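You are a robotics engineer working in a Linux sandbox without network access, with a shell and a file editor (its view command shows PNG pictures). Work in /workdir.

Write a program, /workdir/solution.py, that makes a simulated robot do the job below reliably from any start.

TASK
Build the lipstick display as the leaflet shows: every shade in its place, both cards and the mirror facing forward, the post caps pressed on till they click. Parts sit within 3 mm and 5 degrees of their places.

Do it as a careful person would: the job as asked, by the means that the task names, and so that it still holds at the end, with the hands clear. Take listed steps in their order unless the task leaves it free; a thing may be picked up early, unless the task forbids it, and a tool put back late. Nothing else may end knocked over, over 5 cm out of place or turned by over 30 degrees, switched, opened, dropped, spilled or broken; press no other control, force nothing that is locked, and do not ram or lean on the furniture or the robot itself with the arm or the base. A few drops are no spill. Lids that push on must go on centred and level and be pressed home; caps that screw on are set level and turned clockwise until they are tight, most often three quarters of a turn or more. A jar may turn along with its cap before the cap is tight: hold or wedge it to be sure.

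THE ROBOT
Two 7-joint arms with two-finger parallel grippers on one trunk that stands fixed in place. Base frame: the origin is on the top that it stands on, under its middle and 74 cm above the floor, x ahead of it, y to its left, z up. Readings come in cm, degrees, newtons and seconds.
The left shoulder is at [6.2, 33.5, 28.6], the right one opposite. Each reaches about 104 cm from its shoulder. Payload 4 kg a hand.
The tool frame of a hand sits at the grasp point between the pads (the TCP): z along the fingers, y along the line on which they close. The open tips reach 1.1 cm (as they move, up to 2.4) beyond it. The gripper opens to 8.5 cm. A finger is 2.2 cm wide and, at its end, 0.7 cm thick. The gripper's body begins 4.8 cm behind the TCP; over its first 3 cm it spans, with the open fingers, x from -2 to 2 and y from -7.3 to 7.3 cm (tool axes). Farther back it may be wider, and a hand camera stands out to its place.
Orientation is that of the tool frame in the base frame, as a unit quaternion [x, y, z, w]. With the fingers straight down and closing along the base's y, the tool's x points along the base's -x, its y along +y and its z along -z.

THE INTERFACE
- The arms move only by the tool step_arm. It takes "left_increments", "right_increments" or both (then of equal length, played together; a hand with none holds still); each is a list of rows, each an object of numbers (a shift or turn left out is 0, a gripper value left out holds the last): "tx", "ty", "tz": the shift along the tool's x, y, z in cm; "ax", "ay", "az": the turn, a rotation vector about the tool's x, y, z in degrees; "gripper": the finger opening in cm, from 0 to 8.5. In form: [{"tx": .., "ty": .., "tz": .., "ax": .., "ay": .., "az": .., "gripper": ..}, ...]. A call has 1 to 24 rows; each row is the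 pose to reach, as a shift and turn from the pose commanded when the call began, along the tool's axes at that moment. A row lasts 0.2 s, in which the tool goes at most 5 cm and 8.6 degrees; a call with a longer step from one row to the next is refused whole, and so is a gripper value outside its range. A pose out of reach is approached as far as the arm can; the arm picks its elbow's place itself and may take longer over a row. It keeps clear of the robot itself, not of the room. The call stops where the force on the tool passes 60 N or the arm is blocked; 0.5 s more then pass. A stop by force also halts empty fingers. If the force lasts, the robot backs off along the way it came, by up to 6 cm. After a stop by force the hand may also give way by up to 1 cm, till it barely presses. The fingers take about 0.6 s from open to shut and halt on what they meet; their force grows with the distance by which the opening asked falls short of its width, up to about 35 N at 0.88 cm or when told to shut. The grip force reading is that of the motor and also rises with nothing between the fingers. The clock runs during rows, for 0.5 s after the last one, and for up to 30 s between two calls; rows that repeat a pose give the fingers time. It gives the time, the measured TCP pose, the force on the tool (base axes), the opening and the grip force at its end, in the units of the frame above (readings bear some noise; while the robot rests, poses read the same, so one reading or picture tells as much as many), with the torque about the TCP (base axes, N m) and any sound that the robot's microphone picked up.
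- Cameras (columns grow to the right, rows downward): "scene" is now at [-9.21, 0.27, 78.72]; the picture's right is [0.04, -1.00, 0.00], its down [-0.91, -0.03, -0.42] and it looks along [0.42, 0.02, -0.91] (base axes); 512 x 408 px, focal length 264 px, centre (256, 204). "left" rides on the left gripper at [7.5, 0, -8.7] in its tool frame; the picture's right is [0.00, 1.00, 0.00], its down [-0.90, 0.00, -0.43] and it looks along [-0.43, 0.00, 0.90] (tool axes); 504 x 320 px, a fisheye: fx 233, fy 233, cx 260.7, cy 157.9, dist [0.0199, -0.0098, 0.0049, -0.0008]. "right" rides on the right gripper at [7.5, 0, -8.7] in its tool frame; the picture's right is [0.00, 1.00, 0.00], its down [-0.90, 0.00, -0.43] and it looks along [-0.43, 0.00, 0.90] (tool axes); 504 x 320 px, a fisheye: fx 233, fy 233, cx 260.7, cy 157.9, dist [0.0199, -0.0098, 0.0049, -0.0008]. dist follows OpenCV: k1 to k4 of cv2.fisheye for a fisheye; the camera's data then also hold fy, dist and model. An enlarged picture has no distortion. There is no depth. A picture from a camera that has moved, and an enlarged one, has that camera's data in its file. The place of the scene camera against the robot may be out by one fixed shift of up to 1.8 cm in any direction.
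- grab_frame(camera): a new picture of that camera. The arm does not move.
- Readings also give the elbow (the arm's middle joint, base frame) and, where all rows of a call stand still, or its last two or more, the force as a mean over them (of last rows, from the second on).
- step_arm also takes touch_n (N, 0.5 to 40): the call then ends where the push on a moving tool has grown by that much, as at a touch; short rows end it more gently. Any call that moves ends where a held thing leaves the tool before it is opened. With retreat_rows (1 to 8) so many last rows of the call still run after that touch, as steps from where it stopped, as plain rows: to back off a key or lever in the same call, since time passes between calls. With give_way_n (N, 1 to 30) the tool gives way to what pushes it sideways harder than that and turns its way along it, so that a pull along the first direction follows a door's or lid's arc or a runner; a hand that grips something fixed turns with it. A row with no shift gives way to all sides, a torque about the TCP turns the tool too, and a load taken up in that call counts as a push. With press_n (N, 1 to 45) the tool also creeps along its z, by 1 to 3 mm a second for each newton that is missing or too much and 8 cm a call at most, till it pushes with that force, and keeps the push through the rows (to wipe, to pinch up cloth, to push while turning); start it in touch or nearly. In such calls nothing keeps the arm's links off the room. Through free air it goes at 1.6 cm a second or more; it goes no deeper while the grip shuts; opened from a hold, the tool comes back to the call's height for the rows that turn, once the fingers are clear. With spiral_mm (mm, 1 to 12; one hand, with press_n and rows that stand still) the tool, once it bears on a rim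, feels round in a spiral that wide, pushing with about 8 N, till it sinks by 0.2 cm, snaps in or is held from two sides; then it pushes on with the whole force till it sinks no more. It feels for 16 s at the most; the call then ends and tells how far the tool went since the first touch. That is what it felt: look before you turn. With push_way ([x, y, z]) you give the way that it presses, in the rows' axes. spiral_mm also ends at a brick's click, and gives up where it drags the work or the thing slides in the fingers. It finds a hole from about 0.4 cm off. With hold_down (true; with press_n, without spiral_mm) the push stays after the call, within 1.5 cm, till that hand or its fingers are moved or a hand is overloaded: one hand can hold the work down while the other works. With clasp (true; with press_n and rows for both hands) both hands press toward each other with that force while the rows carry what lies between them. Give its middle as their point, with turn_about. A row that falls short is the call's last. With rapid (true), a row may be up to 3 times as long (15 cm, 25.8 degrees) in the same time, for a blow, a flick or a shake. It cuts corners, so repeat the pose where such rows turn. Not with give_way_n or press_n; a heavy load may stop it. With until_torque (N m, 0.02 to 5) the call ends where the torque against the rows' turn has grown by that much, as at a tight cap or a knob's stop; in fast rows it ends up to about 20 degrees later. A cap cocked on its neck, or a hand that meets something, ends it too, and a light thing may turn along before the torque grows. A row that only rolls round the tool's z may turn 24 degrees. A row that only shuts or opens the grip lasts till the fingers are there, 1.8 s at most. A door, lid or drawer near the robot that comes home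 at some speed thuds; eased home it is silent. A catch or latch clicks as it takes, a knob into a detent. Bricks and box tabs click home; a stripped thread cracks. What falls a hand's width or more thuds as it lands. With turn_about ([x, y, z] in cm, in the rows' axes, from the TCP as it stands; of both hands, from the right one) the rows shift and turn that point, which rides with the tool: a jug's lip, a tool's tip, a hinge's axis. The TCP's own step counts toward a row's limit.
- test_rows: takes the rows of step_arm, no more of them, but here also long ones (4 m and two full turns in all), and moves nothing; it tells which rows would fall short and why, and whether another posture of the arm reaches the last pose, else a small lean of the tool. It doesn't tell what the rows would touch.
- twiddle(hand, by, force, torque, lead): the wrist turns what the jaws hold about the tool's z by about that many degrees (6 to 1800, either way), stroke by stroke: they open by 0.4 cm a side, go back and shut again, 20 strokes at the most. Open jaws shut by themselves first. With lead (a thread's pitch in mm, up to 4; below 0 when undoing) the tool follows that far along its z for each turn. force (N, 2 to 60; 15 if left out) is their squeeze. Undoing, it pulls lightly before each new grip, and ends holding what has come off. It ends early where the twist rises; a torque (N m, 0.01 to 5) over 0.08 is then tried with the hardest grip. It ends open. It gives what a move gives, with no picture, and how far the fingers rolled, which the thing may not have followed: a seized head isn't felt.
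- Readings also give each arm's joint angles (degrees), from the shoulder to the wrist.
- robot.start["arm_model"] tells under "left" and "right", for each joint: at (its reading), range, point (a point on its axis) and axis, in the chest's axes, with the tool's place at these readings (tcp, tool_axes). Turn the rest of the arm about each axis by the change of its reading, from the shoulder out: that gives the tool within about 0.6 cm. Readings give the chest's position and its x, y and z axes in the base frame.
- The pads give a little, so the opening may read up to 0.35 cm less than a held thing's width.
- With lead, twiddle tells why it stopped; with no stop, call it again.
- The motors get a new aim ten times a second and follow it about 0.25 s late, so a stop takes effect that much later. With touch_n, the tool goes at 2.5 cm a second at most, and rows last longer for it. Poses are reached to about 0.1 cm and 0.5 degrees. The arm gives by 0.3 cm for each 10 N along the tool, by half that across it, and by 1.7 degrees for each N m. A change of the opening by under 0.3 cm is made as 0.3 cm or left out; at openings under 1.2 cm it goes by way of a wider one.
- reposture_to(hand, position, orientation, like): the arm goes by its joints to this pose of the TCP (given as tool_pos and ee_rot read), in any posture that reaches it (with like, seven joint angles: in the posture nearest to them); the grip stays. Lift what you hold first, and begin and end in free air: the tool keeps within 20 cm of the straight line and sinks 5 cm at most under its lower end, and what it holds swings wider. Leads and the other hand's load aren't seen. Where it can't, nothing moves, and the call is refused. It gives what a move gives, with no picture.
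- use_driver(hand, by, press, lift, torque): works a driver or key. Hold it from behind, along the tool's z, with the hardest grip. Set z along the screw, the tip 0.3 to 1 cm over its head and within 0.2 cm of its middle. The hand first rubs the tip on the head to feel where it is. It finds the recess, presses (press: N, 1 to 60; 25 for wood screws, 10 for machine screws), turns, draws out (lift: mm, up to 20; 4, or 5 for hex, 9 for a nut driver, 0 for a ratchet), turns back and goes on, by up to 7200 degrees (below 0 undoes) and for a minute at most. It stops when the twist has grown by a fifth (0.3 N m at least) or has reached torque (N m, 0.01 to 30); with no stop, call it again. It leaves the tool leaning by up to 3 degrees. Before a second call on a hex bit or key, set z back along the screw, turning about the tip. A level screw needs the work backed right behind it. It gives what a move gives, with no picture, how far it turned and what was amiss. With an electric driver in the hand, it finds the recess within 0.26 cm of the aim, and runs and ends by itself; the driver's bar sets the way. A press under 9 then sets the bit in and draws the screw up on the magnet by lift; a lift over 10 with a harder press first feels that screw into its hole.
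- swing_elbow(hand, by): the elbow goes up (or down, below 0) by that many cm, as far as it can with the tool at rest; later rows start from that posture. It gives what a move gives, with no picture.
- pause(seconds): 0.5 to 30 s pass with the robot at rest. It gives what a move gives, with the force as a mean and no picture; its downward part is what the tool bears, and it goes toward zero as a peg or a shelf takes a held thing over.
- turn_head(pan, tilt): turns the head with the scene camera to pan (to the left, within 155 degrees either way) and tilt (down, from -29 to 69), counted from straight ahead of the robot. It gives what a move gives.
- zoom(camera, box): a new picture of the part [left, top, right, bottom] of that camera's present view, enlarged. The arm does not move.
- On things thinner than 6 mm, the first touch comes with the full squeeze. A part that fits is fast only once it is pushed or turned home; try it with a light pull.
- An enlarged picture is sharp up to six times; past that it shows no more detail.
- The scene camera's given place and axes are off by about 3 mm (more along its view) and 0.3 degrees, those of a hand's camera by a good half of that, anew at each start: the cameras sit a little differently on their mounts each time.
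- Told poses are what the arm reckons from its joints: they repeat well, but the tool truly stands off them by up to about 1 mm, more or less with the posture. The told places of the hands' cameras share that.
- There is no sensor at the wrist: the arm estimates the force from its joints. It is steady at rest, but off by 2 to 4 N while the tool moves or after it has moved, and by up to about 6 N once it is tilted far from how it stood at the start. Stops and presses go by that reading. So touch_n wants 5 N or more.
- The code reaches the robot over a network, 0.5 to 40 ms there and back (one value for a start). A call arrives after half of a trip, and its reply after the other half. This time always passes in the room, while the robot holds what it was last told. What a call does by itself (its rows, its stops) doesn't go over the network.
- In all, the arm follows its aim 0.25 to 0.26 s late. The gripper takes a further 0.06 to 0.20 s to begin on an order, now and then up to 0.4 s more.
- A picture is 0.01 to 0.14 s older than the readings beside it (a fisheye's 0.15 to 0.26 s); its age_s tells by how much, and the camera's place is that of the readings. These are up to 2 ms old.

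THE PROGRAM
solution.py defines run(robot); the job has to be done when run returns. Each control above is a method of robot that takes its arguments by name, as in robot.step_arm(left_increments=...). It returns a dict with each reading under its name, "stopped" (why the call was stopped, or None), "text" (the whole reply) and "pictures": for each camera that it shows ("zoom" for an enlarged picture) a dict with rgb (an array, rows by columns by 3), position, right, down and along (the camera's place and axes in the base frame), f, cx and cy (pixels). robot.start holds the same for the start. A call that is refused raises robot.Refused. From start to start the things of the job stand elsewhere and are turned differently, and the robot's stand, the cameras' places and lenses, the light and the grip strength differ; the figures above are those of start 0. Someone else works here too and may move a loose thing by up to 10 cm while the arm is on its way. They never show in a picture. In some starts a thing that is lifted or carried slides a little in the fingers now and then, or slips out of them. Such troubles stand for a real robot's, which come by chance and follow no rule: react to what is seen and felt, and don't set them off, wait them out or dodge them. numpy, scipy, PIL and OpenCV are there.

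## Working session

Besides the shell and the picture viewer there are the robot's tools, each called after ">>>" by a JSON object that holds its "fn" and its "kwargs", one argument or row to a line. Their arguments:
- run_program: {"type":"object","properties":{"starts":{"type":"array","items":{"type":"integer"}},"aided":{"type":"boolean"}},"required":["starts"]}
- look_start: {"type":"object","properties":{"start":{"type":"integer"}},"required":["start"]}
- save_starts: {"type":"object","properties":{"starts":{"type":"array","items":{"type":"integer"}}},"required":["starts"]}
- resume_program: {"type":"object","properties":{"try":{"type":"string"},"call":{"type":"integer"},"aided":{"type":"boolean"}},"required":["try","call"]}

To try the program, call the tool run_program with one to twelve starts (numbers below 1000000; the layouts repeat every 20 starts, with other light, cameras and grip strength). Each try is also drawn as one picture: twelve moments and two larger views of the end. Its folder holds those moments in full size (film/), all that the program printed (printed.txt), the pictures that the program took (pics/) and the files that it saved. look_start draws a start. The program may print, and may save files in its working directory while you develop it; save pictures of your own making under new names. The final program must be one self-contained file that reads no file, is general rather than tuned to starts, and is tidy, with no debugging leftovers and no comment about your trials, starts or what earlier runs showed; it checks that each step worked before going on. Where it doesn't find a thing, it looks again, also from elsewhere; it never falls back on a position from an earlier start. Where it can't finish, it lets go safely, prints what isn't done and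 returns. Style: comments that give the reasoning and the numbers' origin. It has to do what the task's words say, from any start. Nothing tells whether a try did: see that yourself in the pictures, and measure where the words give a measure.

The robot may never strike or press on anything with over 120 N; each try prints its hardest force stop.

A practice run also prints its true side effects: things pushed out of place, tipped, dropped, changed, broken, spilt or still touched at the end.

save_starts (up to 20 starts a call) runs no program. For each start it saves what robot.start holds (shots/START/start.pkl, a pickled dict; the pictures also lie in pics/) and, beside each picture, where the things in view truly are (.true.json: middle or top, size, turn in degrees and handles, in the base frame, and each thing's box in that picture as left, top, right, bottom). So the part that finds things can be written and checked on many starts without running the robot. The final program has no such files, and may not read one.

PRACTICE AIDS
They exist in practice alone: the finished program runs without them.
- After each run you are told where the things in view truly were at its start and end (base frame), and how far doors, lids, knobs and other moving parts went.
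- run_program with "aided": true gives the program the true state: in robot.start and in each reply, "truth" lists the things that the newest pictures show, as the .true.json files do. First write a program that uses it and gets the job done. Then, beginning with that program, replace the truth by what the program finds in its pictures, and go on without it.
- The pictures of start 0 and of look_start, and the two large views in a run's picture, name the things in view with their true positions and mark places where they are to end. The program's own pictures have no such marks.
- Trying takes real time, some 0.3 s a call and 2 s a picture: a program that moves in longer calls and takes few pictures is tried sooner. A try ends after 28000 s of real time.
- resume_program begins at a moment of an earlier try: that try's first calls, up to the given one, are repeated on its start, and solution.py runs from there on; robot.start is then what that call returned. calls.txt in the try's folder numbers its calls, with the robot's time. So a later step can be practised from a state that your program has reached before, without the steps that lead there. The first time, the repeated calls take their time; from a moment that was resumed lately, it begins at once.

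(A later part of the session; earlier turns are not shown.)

View /workdir/tmp/a.png

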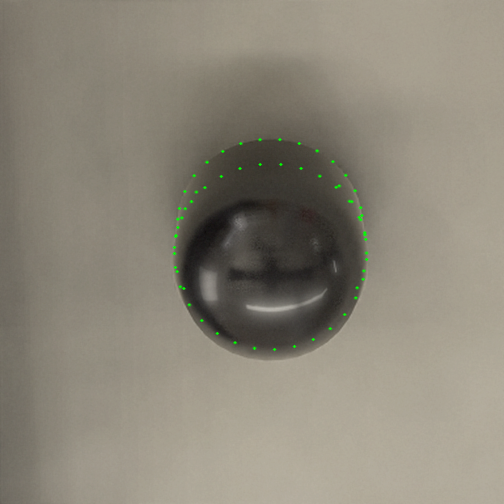

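```bash
cd /workdir && wc -l src/*.py dev/*.py && cat dev/mk.sh && cat src/a_head.py src/b_view.py src/c_arm.py
```

```text
   85 src/a_head.py
   77 src/b_view.py
  139 src/c_arm.py
   96 src/d_shapes.py
  203 src/e_parts.py
   99 src/f_fit.py
   86 src/g_search.py
   87 src/h_plan.py
  267 src/i_job.py
   93 dev/base.py
   57 dev/cal1.py
   10 dev/col1.py
   27 dev/col2.py
   35 dev/collect.py
   14 dev/det1.py
   14 dev/det2.py
   27 dev/det3.py
   14 dev/leaf1.py
   17 dev/meas1.py
   42 dev/meas2.py
   34 dev/meas3.py
   39 dev/measure_run.py
   14 dev/mont.py
   61 dev/spy.py
   43 dev/sv.py
   31 dev/t_plan.py
   26 dev/tools.py
 1737 total
#!/bin/bash
cd /workdir; cat src/*.py dev/spy.py "$@" > solution.py; python3 -m py_compile solution.py && echo ok
"""Builds the lipstick display in the order of its leaflet.

Lengths are in cm, angles in degrees, forces in newtons; places are in the robot's base frame unless said otherwise.
"""
import itertools
from dataclasses import dataclass
from functools import cached_property, lru_cache

import cv2
import numpy as np
from scipy.optimize import least_squares, linear_sum_assignment
from scipy.spatial.transform import Rotation

UP = np.array([0.0, 0.0, 1.0])


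class Trouble(Exception):
    """A step did not work; the text says what was seen or felt."""


# ---------------------------------------------------------------------------------------------------------------------
# Poses, as 4 x 4 matrices
# ---------------------------------------------------------------------------------------------------------------------

def pose(place=(0, 0, 0), axes=None):
    result = np.eye(4)
    result[:3, 3] = place
    if axes is not None:
        result[:3, :3] = axes
    return result


def shift(x=0.0, y=0.0, z=0.0):
    return pose((x, y, z))


def turn(x=0.0, y=0.0, z=0.0):
    """The turn by the rotation vector (x, y, z)."""
    return pose(axes=cv2.Rodrigues(np.radians([float(x), float(y), float(z)]))[0])


def turn_of(frame):
    return Rotation.from_matrix(frame[:3, :3]).as_rotvec(degrees=True)


def inverse(frame):
    return pose(-frame[:3, :3].T @ frame[:3, 3], frame[:3, :3].T)


def carry(frame, points):
    return np.asarray(points, float) @ frame[:3, :3].T + frame[:3, 3]


def yaw_of(frame):
    """The heading of a frame, told by its y axis: that one stays level when a hand pitches."""
    return np.degrees(np.arctan2(-frame[0, 1], frame[1, 1]))


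def tilt_of(frame):
    return np.degrees(np.arccos(np.clip(frame[2, 2], -1, 1)))


def wrap(angle, period=360.0):
    return (angle + period / 2) % period - period / 2


def norm(vectors):
    return np.sqrt(np.einsum("...i,...i", vectors, vectors))


def unit(vectors):
    return vectors / np.maximum(norm(vectors), 1e-9)[..., None]


def fingers_down(yaw=0.0, pitch=0.0):
    """A hand's turn. At yaw 0 its camera is on the robot's side; with pitch above 0 it leans to its camera's side."""
    return turn(z=yaw) @ turn(y=180 - pitch)


def between(start, end, share):
    """The pose that lies this share of the straight way from start to end."""
    result = start @ turn(*turn_of(inverse(start) @ end) * share)
    result[:3, 3] = start[:3, 3] + (end[:3, 3] - start[:3, 3]) * share
    return result



# ---------------------------------------------------------------------------------------------------------------------
# Pictures
# ---------------------------------------------------------------------------------------------------------------------

# The hand camera in the tool frame, from the robot's description; its axes are the picture's right, down and along.
CAMERA_MOUNT = pose((7.5, 0, -8.7), np.array([[0, -0.9028, -0.43], [1, 0, 0], [0, -0.43, 0.9028]]))


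def camera_pose(picture):
    """The camera's pose as a picture tells it, with the rounded axes made square again."""
    left, _, right = np.linalg.svd(np.array([picture["right"], picture["down"], picture["along"]], float).T)
    return pose(picture["position"], left @ right)


def fisheye_pixels(lens, points):
    """Where points, given in the camera's frame, lie in the plain picture of a hand camera."""
    aside = np.hypot(points[:, 0], points[:, 1]) + 1e-9
    angle = np.arctan2(aside, points[:, 2])
    radius = lens["f"] * angle * (1 + sum(k * angle ** (2 * i + 2) for i, k in enumerate(lens.get("dist", ()))))
    return points[:, :2] * (radius / aside)[:, None] + (lens["cx"], lens["cy"])


def sample(image, pixels):
    """The image's values at a table (rows by columns by 2) of pixels."""
    return cv2.remap(image, pixels.astype(np.float32), None, cv2.INTER_LINEAR, borderMode=cv2.BORDER_REPLICATE)


class View:
    """An enlarged picture (these have no distortion) with the poses of its camera and of the hand."""

    def __init__(self, picture, camera, hand, opening):
        self.rgb = np.asarray(picture["rgb"], np.float32)
        self.focal = picture["f"]
        # Pixel centres lie at half numbers in the camera's data and at whole ones in an array.
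        self.middle = np.array([picture["cx"], picture["cy"]]) - 0.5
        self.camera, self.hand, self.opening = camera, hand, opening
        self.likenesses = {}

    @property
    def eye(self):
        return self.camera[:3, 3]

    @cached_property
    def smooth(self):
        """The picture with less grain, and with its dark parts stretched so that edges show on the black base."""
        return cv2.GaussianBlur(np.sqrt(self.rgb + 5), (0, 0), 1.0)

    @cached_property
    def grain(self):
        """The slope from which on a change in the smooth picture is more likely an edge than grain or shade."""
        return 0.06 + 2 * np.median(norm(np.diff(self.smooth[::4], axis=1)))

    @cached_property
    def fingers(self):
        return placed(hand_solids(self.opening, 0.1), self.hand)

    @cached_property
    def weight(self):
        """How much each pixel counts: the steeper it looks down the more, and not at all where a finger is."""
        rays = np.dstack([*(np.indices(self.rgb.shape[:2])[::-1] - self.middle[:, None, None]) / self.focal,
                          np.ones(self.rgb.shape[:2])])
        weight = np.clip(-unit(rays) @ self.camera[2, :3], 0, 1).astype(np.float32) ** 2
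        for solid in self.fingers:
            corners = solid.skin(100)
            if carry(inverse(self.camera), corners)[:, 2].min() > 1:
                cv2.fillConvexPoly(weight, cv2.convexHull(self.pixels(corners).astype(np.int32)), 0)
        return weight

    def pixels(self, points, camera=None):
        camera = self.camera if camera is None else camera
        local = (np.asarray(points, float) - camera[:3, 3]) @ camera[:3, :3]
        return self.middle + self.focal * local[..., :2] / np.maximum(local[..., 2:], 1e-3)

    def holds(self, pixels, border=2):
        return np.all((pixels >= border) & (pixels < np.array(self.rgb.shape[1::-1]) - 1 - border), axis=-1)

# ---------------------------------------------------------------------------------------------------------------------
# An arm
# ---------------------------------------------------------------------------------------------------------------------

WIDE = 8.5
ROW_KEYS = ("tx", "ty", "tz", "ax", "ay", "az")
ROWS_A_CALL = 24
# Link lengths, from the joint axes in arm_model.
UPPER_ARM, FOREARM, WRIST_TO_TCP = 42.08, 31.43, 30.95


class Arm:
    """Moves one hand by poses in the base frame and takes its pictures."""

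    def __init__(self, robot, side):
        self.robot, self.side = robot, side
        self.lens = robot.start["pictures"][side]
        model = robot.start["arm_model"][side]
        self.shoulder = np.array(robot.start["chest position"]) + (*model["point"][0][:2], model["point"][1][2])
        self.sign = 1 if side == "left" else -1
        self.mount = CAMERA_MOUNT       # where the camera truly sits; calibrate() finds it
        self.offset = np.zeros(3)       # from the places that this arm tells to the frame that both arms share
        self.bias = np.zeros(3)         # from the told TCP to the TCP that the told camera place stands for
        self.note(robot.start)
        self.aim = self.pose            # the commanded pose: rows run along its axes

    def note(self, reply):
        self.reply = reply
        self.told = pose(self.reading("tool_pos"), Rotation.from_quat(self.reading("ee_rot")).as_matrix())
        return reply

    def reading(self, name):
        return np.array(self.reply[f"{self.side}_{name}"], float)

    @property
    def pose(self):
        return shift(*self.offset + self.bias) @ self.told

    @property
    def width(self):
        return float(self.reading("grip_width"))

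    def call(self, name, **arguments):
        try:
            return getattr(self.robot, name)(**arguments)
        except self.robot.Refused as refusal:
            raise Trouble(f"{name} was refused: {refusal}") from None

    def rest(self, seconds=0.5):
        return self.note(self.call("pause", seconds=seconds))

    def rows(self, poses, start, grip=None):
        """Rows that take the hand from start through the poses. They count from the commanded pose, so the small gap
        between that and the measured pose is made up for."""
        result = []
        for goal in poses:
            numbers = np.r_[self.aim[:3, :3].T @ (goal[:3, 3] - start[:3, 3]), turn_of(inverse(start) @ goal)]
            result.append(dict(zip(ROW_KEYS, map(float, numbers)), **({} if grip is None else {"gripper": grip})))
        return result

    def follow(self, way, step=4.0, grip=None, **options):
        """Runs straight from pose to pose in rows of at most step cm and 8 degrees; returns the last reply."""
        start, poses = self.pose, []
        for last, goal in zip([start] + list(way), way):
            count = max(norm(goal[:3, 3] - last[:3, 3]) / step, norm(turn_of(inverse(last) @ goal)) / 8, 1)
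            count = int(np.ceil(count - 1e-6))
            poses += [between(last, goal, (i + 1) / count) for i in range(count)]
        for first in range(0, len(poses), ROWS_A_CALL):
            batch = poses[first:first + ROWS_A_CALL]
            rows = self.rows(batch, start, grip)
            self.note(self.call("step_arm", **{f"{self.side}_increments": rows}, **options))
            self.aim = self.aim @ inverse(start) @ batch[-1]
            if norm(turn_of(inverse(self.aim) @ self.pose)) > 1.0:      # twice what the arm's accuracy explains
                self.aim = self.pose
            if self.reply["stopped"]:
                break
            start = batch[-1]
        return self.reply

    def squeeze(self, opening):
        return self.follow([self.pose], grip=opening)

    def reaches(self, way):
        """Whether the robot says that the hand can pass through these poses from where it stands."""
        answer = self.call("test_rows", **{f"{self.side}_increments": self.rows(way, self.pose)})
        return "fall short" not in answer["text"]

    def wrist_turn(self, hand):
        """How far the last joint stands from the middle of its range with the elbow up; None if out of reach."""
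        to_wrist = hand[:3, 3] - WRIST_TO_TCP * hand[:3, 2] - self.shoulder
        reach = norm(to_wrist)
        if not 25.3 < reach < 70 or norm(to_wrist[:2]) < 10:    # the elbow's limit of 145 degrees leaves 24.3 cm
            return None
        along, aside = unit(to_wrist), unit(np.cross(UP, to_wrist))
        cosine = (UPPER_ARM ** 2 + reach ** 2 - FOREARM ** 2) / (2 * UPPER_ARM * reach)
        forearm = unit(to_wrist - UPPER_ARM * (cosine * along + np.sqrt(1 - cosine ** 2) * np.cross(along, aside)))
        hinge = np.cross(forearm, hand[:3, 2])
        # A wrist that is nearly straight has to spin for a small lean, and it bends by 117 degrees at the most.
        if hinge @ aside < 0.15 or forearm @ hand[:3, 2] < np.cos(np.radians(110)):
            return None
        return np.degrees(np.arctan2(hinge @ hand[:3, 0], -hinge @ hand[:3, 1]))

    def swing(self, start, goal):
        """Poses that lead round the shoulder from start to goal and keep the last joint inside its range."""
        def polar(hand, wrist_turn):
            place = hand[:3, 3] - self.shoulder
            wrist = place - WRIST_TO_TCP * hand[:3, 2]
            bearing = np.degrees(np.arctan2(place[1], place[0]))
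            yaw = bearing + wrap(np.degrees(np.arctan2(wrist[1], wrist[0])) - bearing) + 180 + wrist_turn
            yaw += wrap(yaw_of(hand) - yaw)
            return np.r_[bearing, norm(place[:2]), hand[2, 3], yaw, turn_of(inverse(fingers_down(yaw)) @ hand)]

        first = polar(start, -self.sign * self.reading("joint angles")[6])
        change = polar(goal, self.wrist_turn(goal) or 0) - first
        length = norm([np.radians(change[0]) * (first[1] + max(change[1], 0)), change[1], change[2]])
        count = int(max(length / 3.8, norm(change[3:]) / 7.5)) + 1
        return [shift(*self.shoulder[:2]) @ turn(z=bearing) @ shift(radius, 0, z) @ fingers_down(yaw - bearing) @ turn(*lean)
                for bearing, radius, z, yaw, *lean in first + np.outer(np.arange(1, count + 1) / count, change)]

    def look(self, points):
        """An enlarged picture that holds the points, as far as the camera sees them."""
        pixels = fisheye_pixels(self.lens, carry(inverse(self.pose @ self.mount), points))
        low, high = pixels.min(0), pixels.max(0)
        return self.zoom(*low, *high)

    def zoom(self, *box):
        size = np.array(self.lens["rgb"].shape[1::-1])
        low, high = np.clip(box[:2], 0, size), np.clip(box[2:], 0, size)
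        half = np.maximum(high - low, size[0] / 6) / 2      # more than six times shows no more detail
        middle = np.clip((low + high) / 2, half, size - half)
        box = [int(round(edge)) for edge in (*middle - half, *middle + half)]
        picture = self.call("zoom", camera=self.side, box=box)["pictures"]["zoom"]
        # The camera's data have more digits than the tool's reading, so the hand's pose is taken from them.
        told = camera_pose(picture) @ inverse(CAMERA_MOUNT)
        self.bias = told[:3, 3] - self.told[:3, 3]
        self.told[:3, :3] = told[:3, :3]
        return View(picture, self.pose @ self.mount, self.pose, self.width)
```

```bash
cd /workdir && cat src/d_shapes.py src/e_parts.py
```

```text
# ---------------------------------------------------------------------------------------------------------------------
# Shapes: every thing is a few boxes, drums and balls. They serve both to find it in a picture and to keep clear of it.
# ---------------------------------------------------------------------------------------------------------------------

@dataclass
class Solid:
    shape: str              # "box", "drum" or "ball"; one of no height is a mere outline, such as the rim of a hole
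    frame: np.ndarray       # its middle and axes in the frame of its thing
    half: np.ndarray
    sharp: bool = True      # whether its edges are known well enough to go by

    def gaps(self, points):
        """How far the points lie outside it (below 0: inside)."""
        local = np.abs(carry(inverse(self.frame), points))
        if self.shape == "ball":
            return norm(local) - self.half[0]
        over = local - self.half
        if self.shape == "drum":
            over = np.stack([norm(local[..., :2]) - self.half[0], over[..., 2]], -1)
        return norm(np.maximum(over, 0)) + np.minimum(over.max(-1), 0)

    def hides(self, points, eye):
        """Which points it hides from the eye. It is taken a little thinner, so that it does not hide its own edges."""
        half = self.half - 0.04
        if half.min() <= 0:
            return np.zeros(len(points), bool)
        start = carry(inverse(self.frame), points)
        way = carry(inverse(self.frame), eye) - start + 1e-9
        ends = np.sort([(-half - start) / way, (half - start) / way], axis=0)
        enter, leave = ends[0].max(-1), ends[1].min(-1)
        if self.shape != "box":
            axes = slice(0, 3 if self.shape == "ball" else 2)
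            square = (way[:, axes] ** 2).sum(-1)
            middle = -(start * way)[:, axes].sum(-1) / square
            chord = middle ** 2 - ((start[:, axes] ** 2).sum(-1) - half[0] ** 2) / square
            chord = np.sign(chord) * np.sqrt(np.abs(chord))
            enter, leave = np.maximum(enter, middle - chord), np.minimum(leave, middle + chord)
        return np.maximum(enter, 0) < np.minimum(leave, 1)

    def edges(self, eye):
        """Points on the edges that face the eye, and the direction of the edge at each."""
        eye, half, axes, found = carry(inverse(self.frame), eye), self.half, np.eye(3), []

        def line(middle, axis):
            reach = max(half[axis] - 0.15, 0)       # corners are rounded off
            steps = np.linspace(-reach, reach, int(np.clip(reach * 8, 2, 24)))
            found.append((middle + steps[:, None] * axes[axis], np.tile(axes[axis], (len(steps), 1))))

        angles = np.radians(np.arange(0, 360, 12))
        ring = np.c_[np.cos(angles), np.sin(angles), 0 * angles]
        levels = (1, -1) if half[2] else (1,)
        if self.shape == "box":
            for axis in range(3 if half[2] else 2):
                one, two = (other for other in range(3) if other != axis)
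                for a, b in itertools.product((1, -1), levels if two == 2 else (1, -1)):
                    if a * eye[one] > half[one] or b * eye[two] > half[two]:
                        line(a * half[one] * axes[one] + b * half[two] * axes[two], axis)
        elif self.shape == "drum":
            for level in levels:
                seen = (ring @ eye > half[0]) | (level * eye[2] > half[2])
                found.append((half[0] * ring[seen] + level * half[2] * UP, np.cross(UP, ring[seen])))
            if half[2] and norm(eye[:2]) > half[0]:
                for side in (1, -1):
                    angle = np.arctan2(eye[1], eye[0]) + side * np.arccos(half[0] / norm(eye[:2]))
                    line(half[0] * np.array([np.cos(angle), np.sin(angle), 0]), 2)
        else:
            toward, share = unit(eye), half[0] / norm(eye)
            across = unit(np.cross(toward, (0.6, 0.8, 0)))
            ring = ring @ np.array([across, np.cross(toward, across), toward])
            found.append((half[0] * (share * toward + np.sqrt(1 - share ** 2) * ring), np.cross(toward, ring)))
        points, ways = (np.vstack([np.zeros((0, 3))] + [pair[i] for pair in found]) for i in (0, 1))
        return carry(self.frame, points), ways @ self.frame[:3, :3].T

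    def skin(self, spacing):
        """Points all over its surface."""
        steps = [np.linspace(-1, 1, int(np.ceil(2 * half / spacing)) + 1 + (self.shape != "box")) for half in self.half]
        grid = np.array(list(itertools.product(*steps)))
        grid = grid[np.abs(grid).max(-1) == 1]
        if self.shape != "box":
            axes = slice(0, 3 if self.shape == "ball" else 2)
            grid[:, axes] = unit(grid[:, axes]) * np.abs(grid[:, axes]).max(-1, keepdims=True)
        return carry(self.frame, grid * self.half)


def box(depth, width, low, high, x=0.0, y=0.0, sharp=True):
    return Solid("box", shift(x, y, (low + high) / 2), np.array([depth, width, high - low]) / 2, sharp)


def drum(diameter, low, high, x=0.0, y=0.0, sharp=True):
    return Solid("drum", shift(x, y, (low + high) / 2), np.array([diameter, diameter, high - low]) / 2, sharp)


def placed(solids, frame):
    return [Solid(solid.shape, frame @ solid.frame, solid.half, solid.sharp) for solid in solids]


def finger_reach(opening):
    """How far the fingertips reach beyond the TCP: they swing on links of 5.75 cm, from 1.1 cm when open to 2.4."""
    return np.sqrt(5.75 ** 2 - (3.7 - (8.54 - opening) / 2) ** 2) - 3.3


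@lru_cache
def hand_solids(opening, grown=0.0):
    """The hand in its tool frame, as measured in pictures that the other hand took of it."""
    tip, inner = finger_reach(opening), opening / 2
    solids = [box(3.8, 8.4, -9.7, -4.8), drum(7.5, -13, -9.7), drum(9.2, -31, -13),
              box(2.5, 2.6, -12, -8, x=-4.25),                                      # counterweight
              box(6.1, 2.6, -12.5, -9, x=6.75), box(4.1, 9.2, -18, -13, x=5.75)]    # the two cameras
    for side in (1, -1):
        solids += [box(2.2, 0.7, tip - 0.7, tip, y=side * (inner + 0.35)),
                   box(2.2, 1.35, tip - 4.4, tip - 0.7, y=side * (inner + 0.675)),
                   box(2.8, 2.4, tip - 5.6, tip - 4.3, y=side * (inner + 1.5))]
        # Each finger's two links, as bars between their joints.
        for depth, *joints in ((2.8, (inner + 2.4, tip - 5.1), (6.05, -7.3)),
                               (3.8, (inner + 0.7, tip - 4.6), (1.3, -6.7))):
            start, end = (np.array([0, side * y, z]) for y, z in joints)
            lean = np.degrees(np.arctan2(start[1] - end[1], end[2] - start[2]))
            solids.append(Solid("box", shift(*(start + end) / 2) @ turn(x=lean),
                                np.array([depth / 2, 0.6, norm(end - start) / 2 + 0.45])))
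    return [Solid(solid.shape, solid.frame, solid.half + grown) for solid in solids]


# ---------------------------------------------------------------------------------------------------------------------
# The things of the job, as measured in enlarged pictures. A thing's frame lies at the middle of its foot, with z up
# and its face toward -x.
# ---------------------------------------------------------------------------------------------------------------------

# Red, green and blue as shares of those of the bare table.
COLOURS = {"red": (0.99, 0.30, 0.32), "orange": (1.2, 0.57, 0.46), "pink": (1.18, 0.74, 0.95),
           "purple": (0.5, 0.33, 0.48), "beige": (1.03, 0.76, 0.64), "brown": (0.56, 0.39, 0.34),
           "gold": (1.1, 0.92, 0.55), "rose": (1.11, 0.92, 0.96), "wood": (0.72, 0.6, 0.45)}
# The shades from left to right, as the leaflet's view from above shows them.
LIPSTICK_SHADES = ("red", "orange", "pink", "purple", "beige", "brown")
GLOSS_SHADES = ("pink", "orange", "red", "purple")

BASE_TOP, SOCKET_TOP, RACK_TOP, RACK_FLOOR = 2.6, 3.8, 2.6, 0.5
RINGS = [(-4.2, 9 - 3.6 * i) for i in range(6)]
SOCKETS = [(6.2, 11.5), (6.2, -11.5)]
RISER_PLACE, POT_PLACE, MIRROR_PLACE, STRIP_PLACE = (1, 0), (0, 12.8), (0, -12.8), (-7.3, 0)
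RISER_HOLES = [(0, 6 - 4 * i) for i in range(4)]
RISER_TOP, POST_TOP, HEADER_HEIGHT = 4.4, 16.0, 7.0


@dataclass
class Patch:
    """Points of a thing that show a colour, or with wanted=False points beside it that show any other."""
    colour: str
    points: np.ndarray
    wanted: bool = True


@dataclass
class Grasp:
    hand: np.ndarray        # the tool's pose in the thing's frame
    width: float
    cost: float


@dataclass(eq=False)
class Thing:
    name: str
    solids: list
    patches: list = ()
    grasps: list = ()
    period: float = 360.0       # the turn about z after which it has the same shape; 0 if it is round
    pose: np.ndarray = None     # None till it is found

    @cached_property
    def skin(self):
        spacing = 0.5 if max(solid.half.max() for solid in self.solids) < 20 else 1.5
        return np.vstack([solid.skin(spacing) for solid in self.solids if solid.half.all()])

    @cached_property
    def corners(self):
        return lattice(*zip(self.skin.min(0), self.skin.max(0)))

    def spins(self, step=15):
        """The turns that make no difference to how it is held or placed."""
        return [turn(z=yaw) for yaw in range(0, 360, {0: step, 180: 180}.get(self.period, 360))]


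def circle(radius, z, x=0.0, y=0.0, count=12):
    angles = np.arange(count) * 2 * np.pi / count
    return np.c_[x + radius * np.cos(angles), y + radius * np.sin(angles), np.full(count, z)]


def lattice(xs, ys, zs):
    return np.array(list(itertools.product(xs, ys, zs)), float)


def grasps(width, yaws, heights, pitches=(0, 10, -10, 20, -20, 30, -30, 40, 50), offset=0.0):
    """Grasps from above with the fingertips at one of the heights (the first holds best), upright or leaning about
    the middle of the pads' last 1.8 cm. offset moves the hand along the thing toward its camera's side."""
    return sorted((Grasp(shift(z=height + 0.9) @ turn(z=yaw) @ shift(x=-offset) @ fingers_down(0, pitch)
                         @ shift(z=0.9 - finger_reach(width)), width, abs(pitch) / 15 + 0.5 * rank)
                   for yaw in yaws for rank, height in enumerate(heights) for pitch in pitches),
                  key=lambda grasp: grasp.cost)


def lipstick(shade):
    return Thing(f"{shade} lipstick", [drum(2.1, 0, 7.1)],
                 [Patch(shade, circle(0.35, 7.2, count=6)), Patch(shade, circle(0.8, 7.2)),
                  Patch(shade, circle(1.45, 7.2), False), Patch(shade, circle(2.2, 7.2), False),
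                  Patch("gold", circle(0.85, 7.8), False)],
                 grasps(2.1, [0], (5.0, 5.7)), 0)


def gloss(shade):
    return Thing(f"{shade} gloss", [box(1.9, 1.9, 0, 5.2), box(1.8, 1.8, 5.2, 7.8), drum(1.36, 7.8, 7.8)],
                 [Patch(shade, circle(0.35, 7.8, count=6)), Patch("gold", lattice((-0.7, 0.7), (-0.7, 0.7), [7.8])),
                  Patch(shade, circle(1.1, 7.8), False)],
                 grasps(1.8, (0, 90, 180, 270), (5.7, 6.3)), 90)


def cap():
    return Thing("post cap", [drum(2.2, 0, 1.3), Solid("ball", shift(z=1.3), np.full(3, 1.1))],
                 [Patch("dark", circle(0.7, 1.3, count=8)), Patch("bare", circle(2.2, 1.3)),
                  Patch("dark", circle(2.2, 1.3), False)],
                 grasps(2.2, [0], [0.25], [0]) + grasps(2.2, [0], [0.65], (20, -20, 30, 40, 50)), 0)


def pot():
    return Thing("wand pot", [drum(3.6, 0, 5.3), drum(3.3, 5.3, 5.3), drum(2.9, 5.3, 6.8, sharp=False)],
                 [Patch("speckled", circle(0.4, 6.0, count=6)), Patch("speckled", circle(1.0, 6.0)),
                  Patch("bare", circle(2.6, 5.3)), Patch("speckled", circle(2.9, 5.3), False),
                  Patch("tinted", circle(1.0, 6.0), False)],
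                 grasps(3.6, [0], (3.0, 3.6)), 0)


def riser():
    holes = [y for _, y in RISER_HOLES]
    return Thing("gloss riser", [box(4, 17, 0, RISER_TOP)] + [box(2.04, 2.04, RISER_TOP, RISER_TOP, y=y) for y in holes],
                 [Patch("rose", lattice([x], range(-8, 9, 2), [RISER_TOP])) for x in (-1.5, 1.5)] +
                 [Patch("rose", lattice((-1, 0, 1), [y], [RISER_TOP])) for y in (-7.8, 0, 7.8)] +
                 [Patch("rose", lattice((-0.5, 0.5), holes, [RISER_TOP]), False),
                  Patch("rose", lattice((-2.6, 2.6), range(-8, 9, 2), [RISER_TOP]), False)],
                 grasps(4.0, (90, 270), [2.7]), 180)


def post():
    """Its groove is on its -y side."""
    return Thing("post", [box(2, 2.4, 0, POST_TOP), drum(0.66, POST_TOP, 16.8),
                          box(0.44, 0.7, POST_TOP, POST_TOP, y=-0.85)],
                 grasps=grasps(2.0, (90, 270), [13.0]))


def card(name, length, height, overlap):
    """Held 4.5 cm off its middle, it shows its whole end to the hand's camera."""
    return Thing(name, [box(0.3, length, 0, height)], grasps=grasps(0.3, (90, 270), [height - overlap], (0, 10, 20, -10, -20), 4.5))


def mirror():
    return Thing("mirror", [box(0.8, 1.38, 0, 6.3), Solid("drum", shift(z=9.2) @ turn(y=90), np.array([2.97, 2.97, 0.4]))],
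                 grasps=grasps(0.8, (90, 270), (9.3, 10.0)))


def base():
    solids = [box(17, 32, 0, BASE_TOP), box(4.16, 17.16, BASE_TOP, BASE_TOP, *RISER_PLACE),
              box(0.42, 21.8, BASE_TOP, BASE_TOP, *STRIP_PLACE), drum(3.76, BASE_TOP, BASE_TOP, *POT_PLACE),
              box(0.9, 1.5, BASE_TOP, BASE_TOP, *MIRROR_PLACE)]
    solids += [drum(diameter, BASE_TOP, BASE_TOP, *place) for place in RINGS for diameter in (2.96, 2.38)]
    for place in SOCKETS:
        solids += [box(3.32, 3.72, BASE_TOP, SOCKET_TOP, *place), box(2.12, 2.52, SOCKET_TOP, SOCKET_TOP, *place)]
    rings = np.vstack([circle(1.34, BASE_TOP, *place) for place in RINGS])
    beyond = np.vstack([circle(1.34, BASE_TOP, -4.2, y) for y in (12.6, -12.6)])
    return Thing("base", solids, [Patch("tinted", rings[i:i + 24]) for i in (0, 24, 48)] +
                 [Patch("tinted", np.vstack([circle(0.6, BASE_TOP, *place, 4) for place in RINGS]), False),
                  Patch("tinted", beyond, False),
                  Patch("dark", lattice((-8, -6.4, -2, 4, 7.5), (-15, -7.2, 0, 7.2, 15), [BASE_TOP]))])


def rack():
    beside = [lattice((-7.5, 7.5), range(-12, 13, 4), [RACK_TOP]), lattice(range(-4, 5, 2), (-14.5, 14.5), [RACK_TOP])]
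    return Thing("rack", [box(12, 26, 0, RACK_TOP)],
                 [Patch("wood", lattice((-5.5, -2.5, 2.5, 5.5), ys, [RACK_TOP])) for ys in ((-12, -11), (-4, 4), (11, 12))]
                 + [Patch("wood", np.vstack(beside), False)])


def leaflet():
    """An A3 sheet on a stand, leaning back by 30 degrees. The black view from above, low on its right, marks it."""
    def on_sheet(ys, zs):
        return carry(turn(y=30), lattice([0], ys, zs))

    across = (-19, -16, -13.4, -11, -7.8)
    return Thing("leaflet", placed([box(2.4, 44, -1, 30.7, x=0.4)], turn(y=30)),
                 [Patch("dark", on_sheet(across, (1.75, 7.5))), Patch("dark", on_sheet((-18.8, -7.8), (2.9, 4.6, 6.35))),
                  Patch("dark", on_sheet((-3, -1, 1, 3), (2.3, 2.9))),
                  Patch("dark", on_sheet((-20.3, -6.2), (1.75, 4.6, 7.5)), False),
                  Patch("dark", on_sheet(across, (0.6, 10.4)), False)])


def robot_body(arms):
    """The arms' columns and the mast of the head, with 0.5 cm to spare."""
    columns = [drum(width, low, high, *arm.shoulder[:2]) for arm in arms
               for width, low, high in ((10.4, 0, 19), (14, 19, 36))]
    pole = Solid("drum", shift(-7.5, 0, 41.5) @ turn(y=-13.4), np.array([2.5, 2.5, 33]))
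    return Thing("robot", columns + [drum(11, 0, 4.5), box(19, 6, 0, 11, x=-2), pole], pose=np.eye(4))
```

```bash
cd /workdir && cat src/f_fit.py src/g_search.py
```

```text
# ---------------------------------------------------------------------------------------------------------------------
# Fitting a shape to the edges in pictures
# ---------------------------------------------------------------------------------------------------------------------

def moved(frame, change):
    """The frame after a small change: a shift (first three numbers) and a turn along its own axes."""
    return frame @ shift(*change[:3]) @ turn(*change[3:])


class Edges:
    """The edges of a shape that one view should show, and how sharply the picture changes to either side of them."""
    STEP = 0.5      # pixels between two samples across an edge

    def __init__(self, view, solids, frame, reach, screens=()):
        eye = carry(inverse(frame), view.eye)
        points, ways = map(np.vstack, zip(*(solid.edges(eye) for solid in solids if solid.sharp)))
        world = carry(frame, points)
        pixels = view.pixels(world)
        along = view.pixels(carry(frame, points + 0.01 * ways)) - pixels
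        scale = view.focal / norm(world - view.eye)     # pixels in a cm
        keep = view.holds(pixels, 6) & (norm(along) > 0.002 * scale)        # an edge seen end-on tells nothing
        for solid in placed(solids, frame) + view.fingers + list(screens):
            keep[keep] = ~solid.hides(world[keep], view.eye)
        self.view, self.points, self.pixels, self.scale = view, points[keep], pixels[keep], scale[keep]
        along = unit(along[keep])
        self.across = along[:, ::-1] * (1, -1)
        half = int(reach * scale.mean() / self.STEP) + 6
        self.steps = np.arange(-half, half + 1) * self.STEP
        self.slope = np.zeros((len(self.points), len(self.steps)))
        if len(self.points):
            spots = self.pixels[:, None] + self.steps[:, None] * self.across[:, None]
            profile = np.mean([sample(view.smooth, spots + tap * along[:, None]) for tap in (-3, -1.5, 0, 1.5, 3)], 0)
            self.slope[:, 1:-1] = norm(profile[:, 2:] - profile[:, :-2])
        # Weak and strong edges count nearly alike: gloss makes some very strong, and shade hides others.
        crest = cv2.dilate(self.slope, np.ones((1, 3))) == self.slope if len(self.points) else False
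        self.crests = np.where(crest, self.slope ** 2 / (self.slope ** 2 + view.grain ** 2), 0)

    def offsets(self, frame, camera=None):
        """How far across themselves the edges move in the picture when the shape takes this pose."""
        return ((self.view.pixels(carry(frame, self.points), camera) - self.pixels) * self.across).sum(-1)

    def match(self, frame, window):
        """Takes for each point the best edge within about window cm of where this pose puts it."""
        spread = np.maximum(window * self.scale, 1.2)[:, None]
        worth = self.crests * np.exp(-0.5 * ((self.steps - self.offsets(frame)[:, None]) / spread) ** 2)
        rows, best = np.arange(len(worth)), np.clip(worth.argmax(1), 1, len(self.steps) - 2)
        before, at, after = (self.slope[rows, best + i] for i in (-1, 0, 1))
        vertex = np.clip((after - before) / (2 * np.maximum(2 * at - before - after, 1e-9)), -1, 1)
        self.found, self.worth = self.steps[best] + self.STEP * vertex, worth[rows, best]

    def misses(self, frame, camera=None):
        """The matched edges' distances from the shape at this pose, in cm."""
        return (self.offsets(frame, camera) - self.found) / self.scale * np.sqrt(self.worth)


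def fit(solids, frame, views, reach, screens=()):
    """The pose near frame at which the solids' edges lie best on those of the views, and the share of edges found.

    reach tells for each shift and turn along the frame's axes how far off the pose may be; 0 holds it fixed."""
    reach, first = np.array(reach, float), frame
    free = np.flatnonzero(reach)

    def changed(numbers):
        change = np.zeros(6)
        change[free] = numbers
        return moved(first, change)

    size = max(norm(solid.frame[:3, 3]) + norm(solid.half) for solid in solids)
    span = min(norm(reach[:3]) + np.radians(norm(reach[3:])) * size, 1.5)
    seen = [edges for edges in (Edges(view, solids, frame, span, screens) for view in views) if len(edges.points)]
    if not seen:
        return frame, 0.0
    # First a search over the whole reach, with the edges' motion taken as linear, in rounds that narrow it down.
    rates = [np.array([edges.offsets(changed(step * 0.1)) * 10 for step in np.diag(reach[free])]) for edges in seen]
    count = max(int(6000 ** (1 / len(free))) // 2, 2)
    grid = np.array(list(itertools.product(np.linspace(-1, 1, 2 * min(count, 15) + 1), repeat=len(free))))
    numbers = np.zeros(len(free))
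    for share in (1, 0.3):
        trials, score = numbers + share * grid, 0
        for edges, rate in zip(seen, rates):
            blur = max(share * np.abs(rate).max(0).mean() / count / edges.STEP / 2, 2)
            worth = cv2.GaussianBlur(edges.crests, (0, 1), blur) * blur
            spots = np.clip((trials @ rate - edges.steps[0]) / edges.STEP + 0.5, 0, len(edges.steps) - 1).astype(int)
            score = score + worth[np.arange(len(worth)), spots].sum(1)
        numbers = trials[np.argmax(score * (1 - 0.03 * (trials ** 2).sum(1)))]
    numbers = numbers * reach[free]
    for window in (0.06, 0.04, 0.03):
        frame = changed(numbers)
        seen = [edges for edges in (Edges(view, solids, frame, 0.2, screens) for view in views) if len(edges.points)]
        if not seen:
            return first, 0.0
        for edges in seen:
            edges.match(frame, window)
        numbers = least_squares(
            lambda x: np.concatenate([edges.misses(changed(x)) for edges in seen] + [0.02 * x / reach[free]]),
            numbers, loss="soft_l1", f_scale=0.015, x_scale=reach[free]).x
    return changed(numbers), float(np.concatenate([edges.worth for edges in seen]).mean())


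# ---------------------------------------------------------------------------------------------------------------------
# Searching the table by colour
# ---------------------------------------------------------------------------------------------------------------------

def table_colour(view):
    """The bare table's colour in a view: that of the lighter ones among its nearly grey pixels."""
    rgb = view.rgb[::6, ::6].reshape(-1, 3) + 4
    red, blue = np.log(rgb[:, 0] / rgb[:, 1]), np.log(rgb[:, 2] / rgb[:, 1])
    grey = rgb[(np.abs(red) < 0.25) & (np.abs(blue + 0.08) < 0.28)]
    grey = grey if len(grey) > 50 else rgb
    low, high = np.percentile(grey[:, 1], (50, 90))
    return np.median(grey[(grey[:, 1] >= low) & (grey[:, 1] <= high)], axis=0) - 4


def likeness(view, colour):
    """How well each pixel fits a colour, from 0 to 1. Light and gloss change a colour's hue least."""
    if colour not in view.likenesses:
        rgb = cv2.GaussianBlur(view.rgb, (0, 0), 0.7) / table_colour(view)
        light = rgb.max(-1) + 0.02
        tint = (rgb[..., ::2] - rgb[..., 1:2]) / light[..., None]
        if colour == "dark":
            misfit = (light / 0.25) ** 2 + (norm(tint) * light / 0.05) ** 2
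        elif colour == "bare":
            misfit = (np.log(light / 0.95) / 0.2) ** 2 + (norm(tint) / 0.04) ** 2
        elif colour == "tinted":
            misfit = (0.3 / (norm(tint) + 1e-3)) ** 2
        elif colour == "speckled":
            blur = 0.3 * view.focal / view.eye[2]       # the wands' tips are 0.3 cm thick
            spread = cv2.GaussianBlur(np.abs(light - cv2.GaussianBlur(light, (0, 0), blur)), (0, 0), blur)
            misfit = (0.16 / (spread + 1e-3)) ** 2 + (norm(cv2.GaussianBlur(tint, (0, 0), blur)) / 0.1) ** 2
        else:
            model = np.array(COLOURS[colour])
            aim = (model[::2] - model[1]) / model.max()
            strength, hue = norm(aim), unit(aim)
            misfit = ((tint @ hue - strength) / (0.02 + 0.15 * strength)) ** 2 + (np.log(light / model.max()) / 0.2) ** 2 \
                + (tint @ (hue[1], -hue[0]) / (0.07 if colour in ("gold", "wood") else 0.03)) ** 2
        view.likenesses[colour] = (1 / (1 + (misfit / 4) ** 2)).astype(np.float32)
    return view.likenesses[colour]


class Chart:
    """What several views show at a given height over a part of the table, laid over one another."""
    CELL = 0.2

    def __init__(self, views, low, high):
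        self.views, self.low, self.layers = views, np.array(low[:2], float), {}
        self.shape = tuple(np.ceil((np.array(high[:2]) - self.low) / self.CELL).astype(int))
        self.places = self.low + self.CELL * np.stack(np.indices(self.shape), -1)

    def layer(self, colour, height):
        if (colour, height) not in self.layers:
            total = np.zeros(self.shape + (2,), np.float32)
            for view in self.views:
                lens = np.array([[view.focal, 0, view.middle[0]], [0, view.focal, view.middle[1]], [0, 0, 1]])
                cells = np.array([[0, self.CELL, self.low[0]], [self.CELL, 0, self.low[1]], [0, 0, height], [0, 0, 1]])
                image = np.dstack([likeness(view, colour), np.ones_like(view.weight)]) * view.weight[..., None]
                total += cv2.warpPerspective(image, lens @ inverse(view.camera)[:3] @ cells, self.shape[::-1],
                                             flags=cv2.INTER_LINEAR | cv2.WARP_INVERSE_MAP)
            self.layers[colour, height] = total[..., 0] / (total[..., 1] + 0.05)
        return self.layers[colour, height]

    def score(self, patches, stance):
        """For each cell, how well a thing that stood there, turned like stance, would explain the colours."""
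        result = np.ones(self.shape, np.float32)
        for patch in patches:
            mean = np.zeros(self.shape, np.float32)
            for x, y, z in carry(stance, patch.points):
                step = np.array([[1, 0, y / self.CELL], [0, 1, x / self.CELL]])
                mean += cv2.warpAffine(self.layer(patch.colour, round(z * 5) / 5), step, self.shape[::-1],
                                       flags=cv2.INTER_NEAREST | cv2.WARP_INVERSE_MAP) / len(patch.points)
            result *= mean if patch.wanted else 1 - mean
        return np.maximum(result, 0) ** (1 / sum(patch.wanted for patch in patches))

    def search(self, thing, stances, taken=(), count=1):
        """The likeliest poses of a thing, each with its score, outside the solids that are taken."""
        scores = np.array([self.score(thing.patches, stance) for stance in stances])
        best, found = scores.max(0), []
        while len(found) < count and best.max() > 0:
            cell = np.unravel_index(best.argmax(), self.shape)
            guess = shift(*self.places[cell]) @ stances[scores[(slice(None), *cell)].argmax()]
            if all(solid.gaps(carry(guess, thing.solids[0].frame[:3, 3])) > 0.5 for solid in taken):
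                found.append((float(best[cell]), guess))
            best[norm(self.places - self.places[cell]) < 2] = 0
        return found
```

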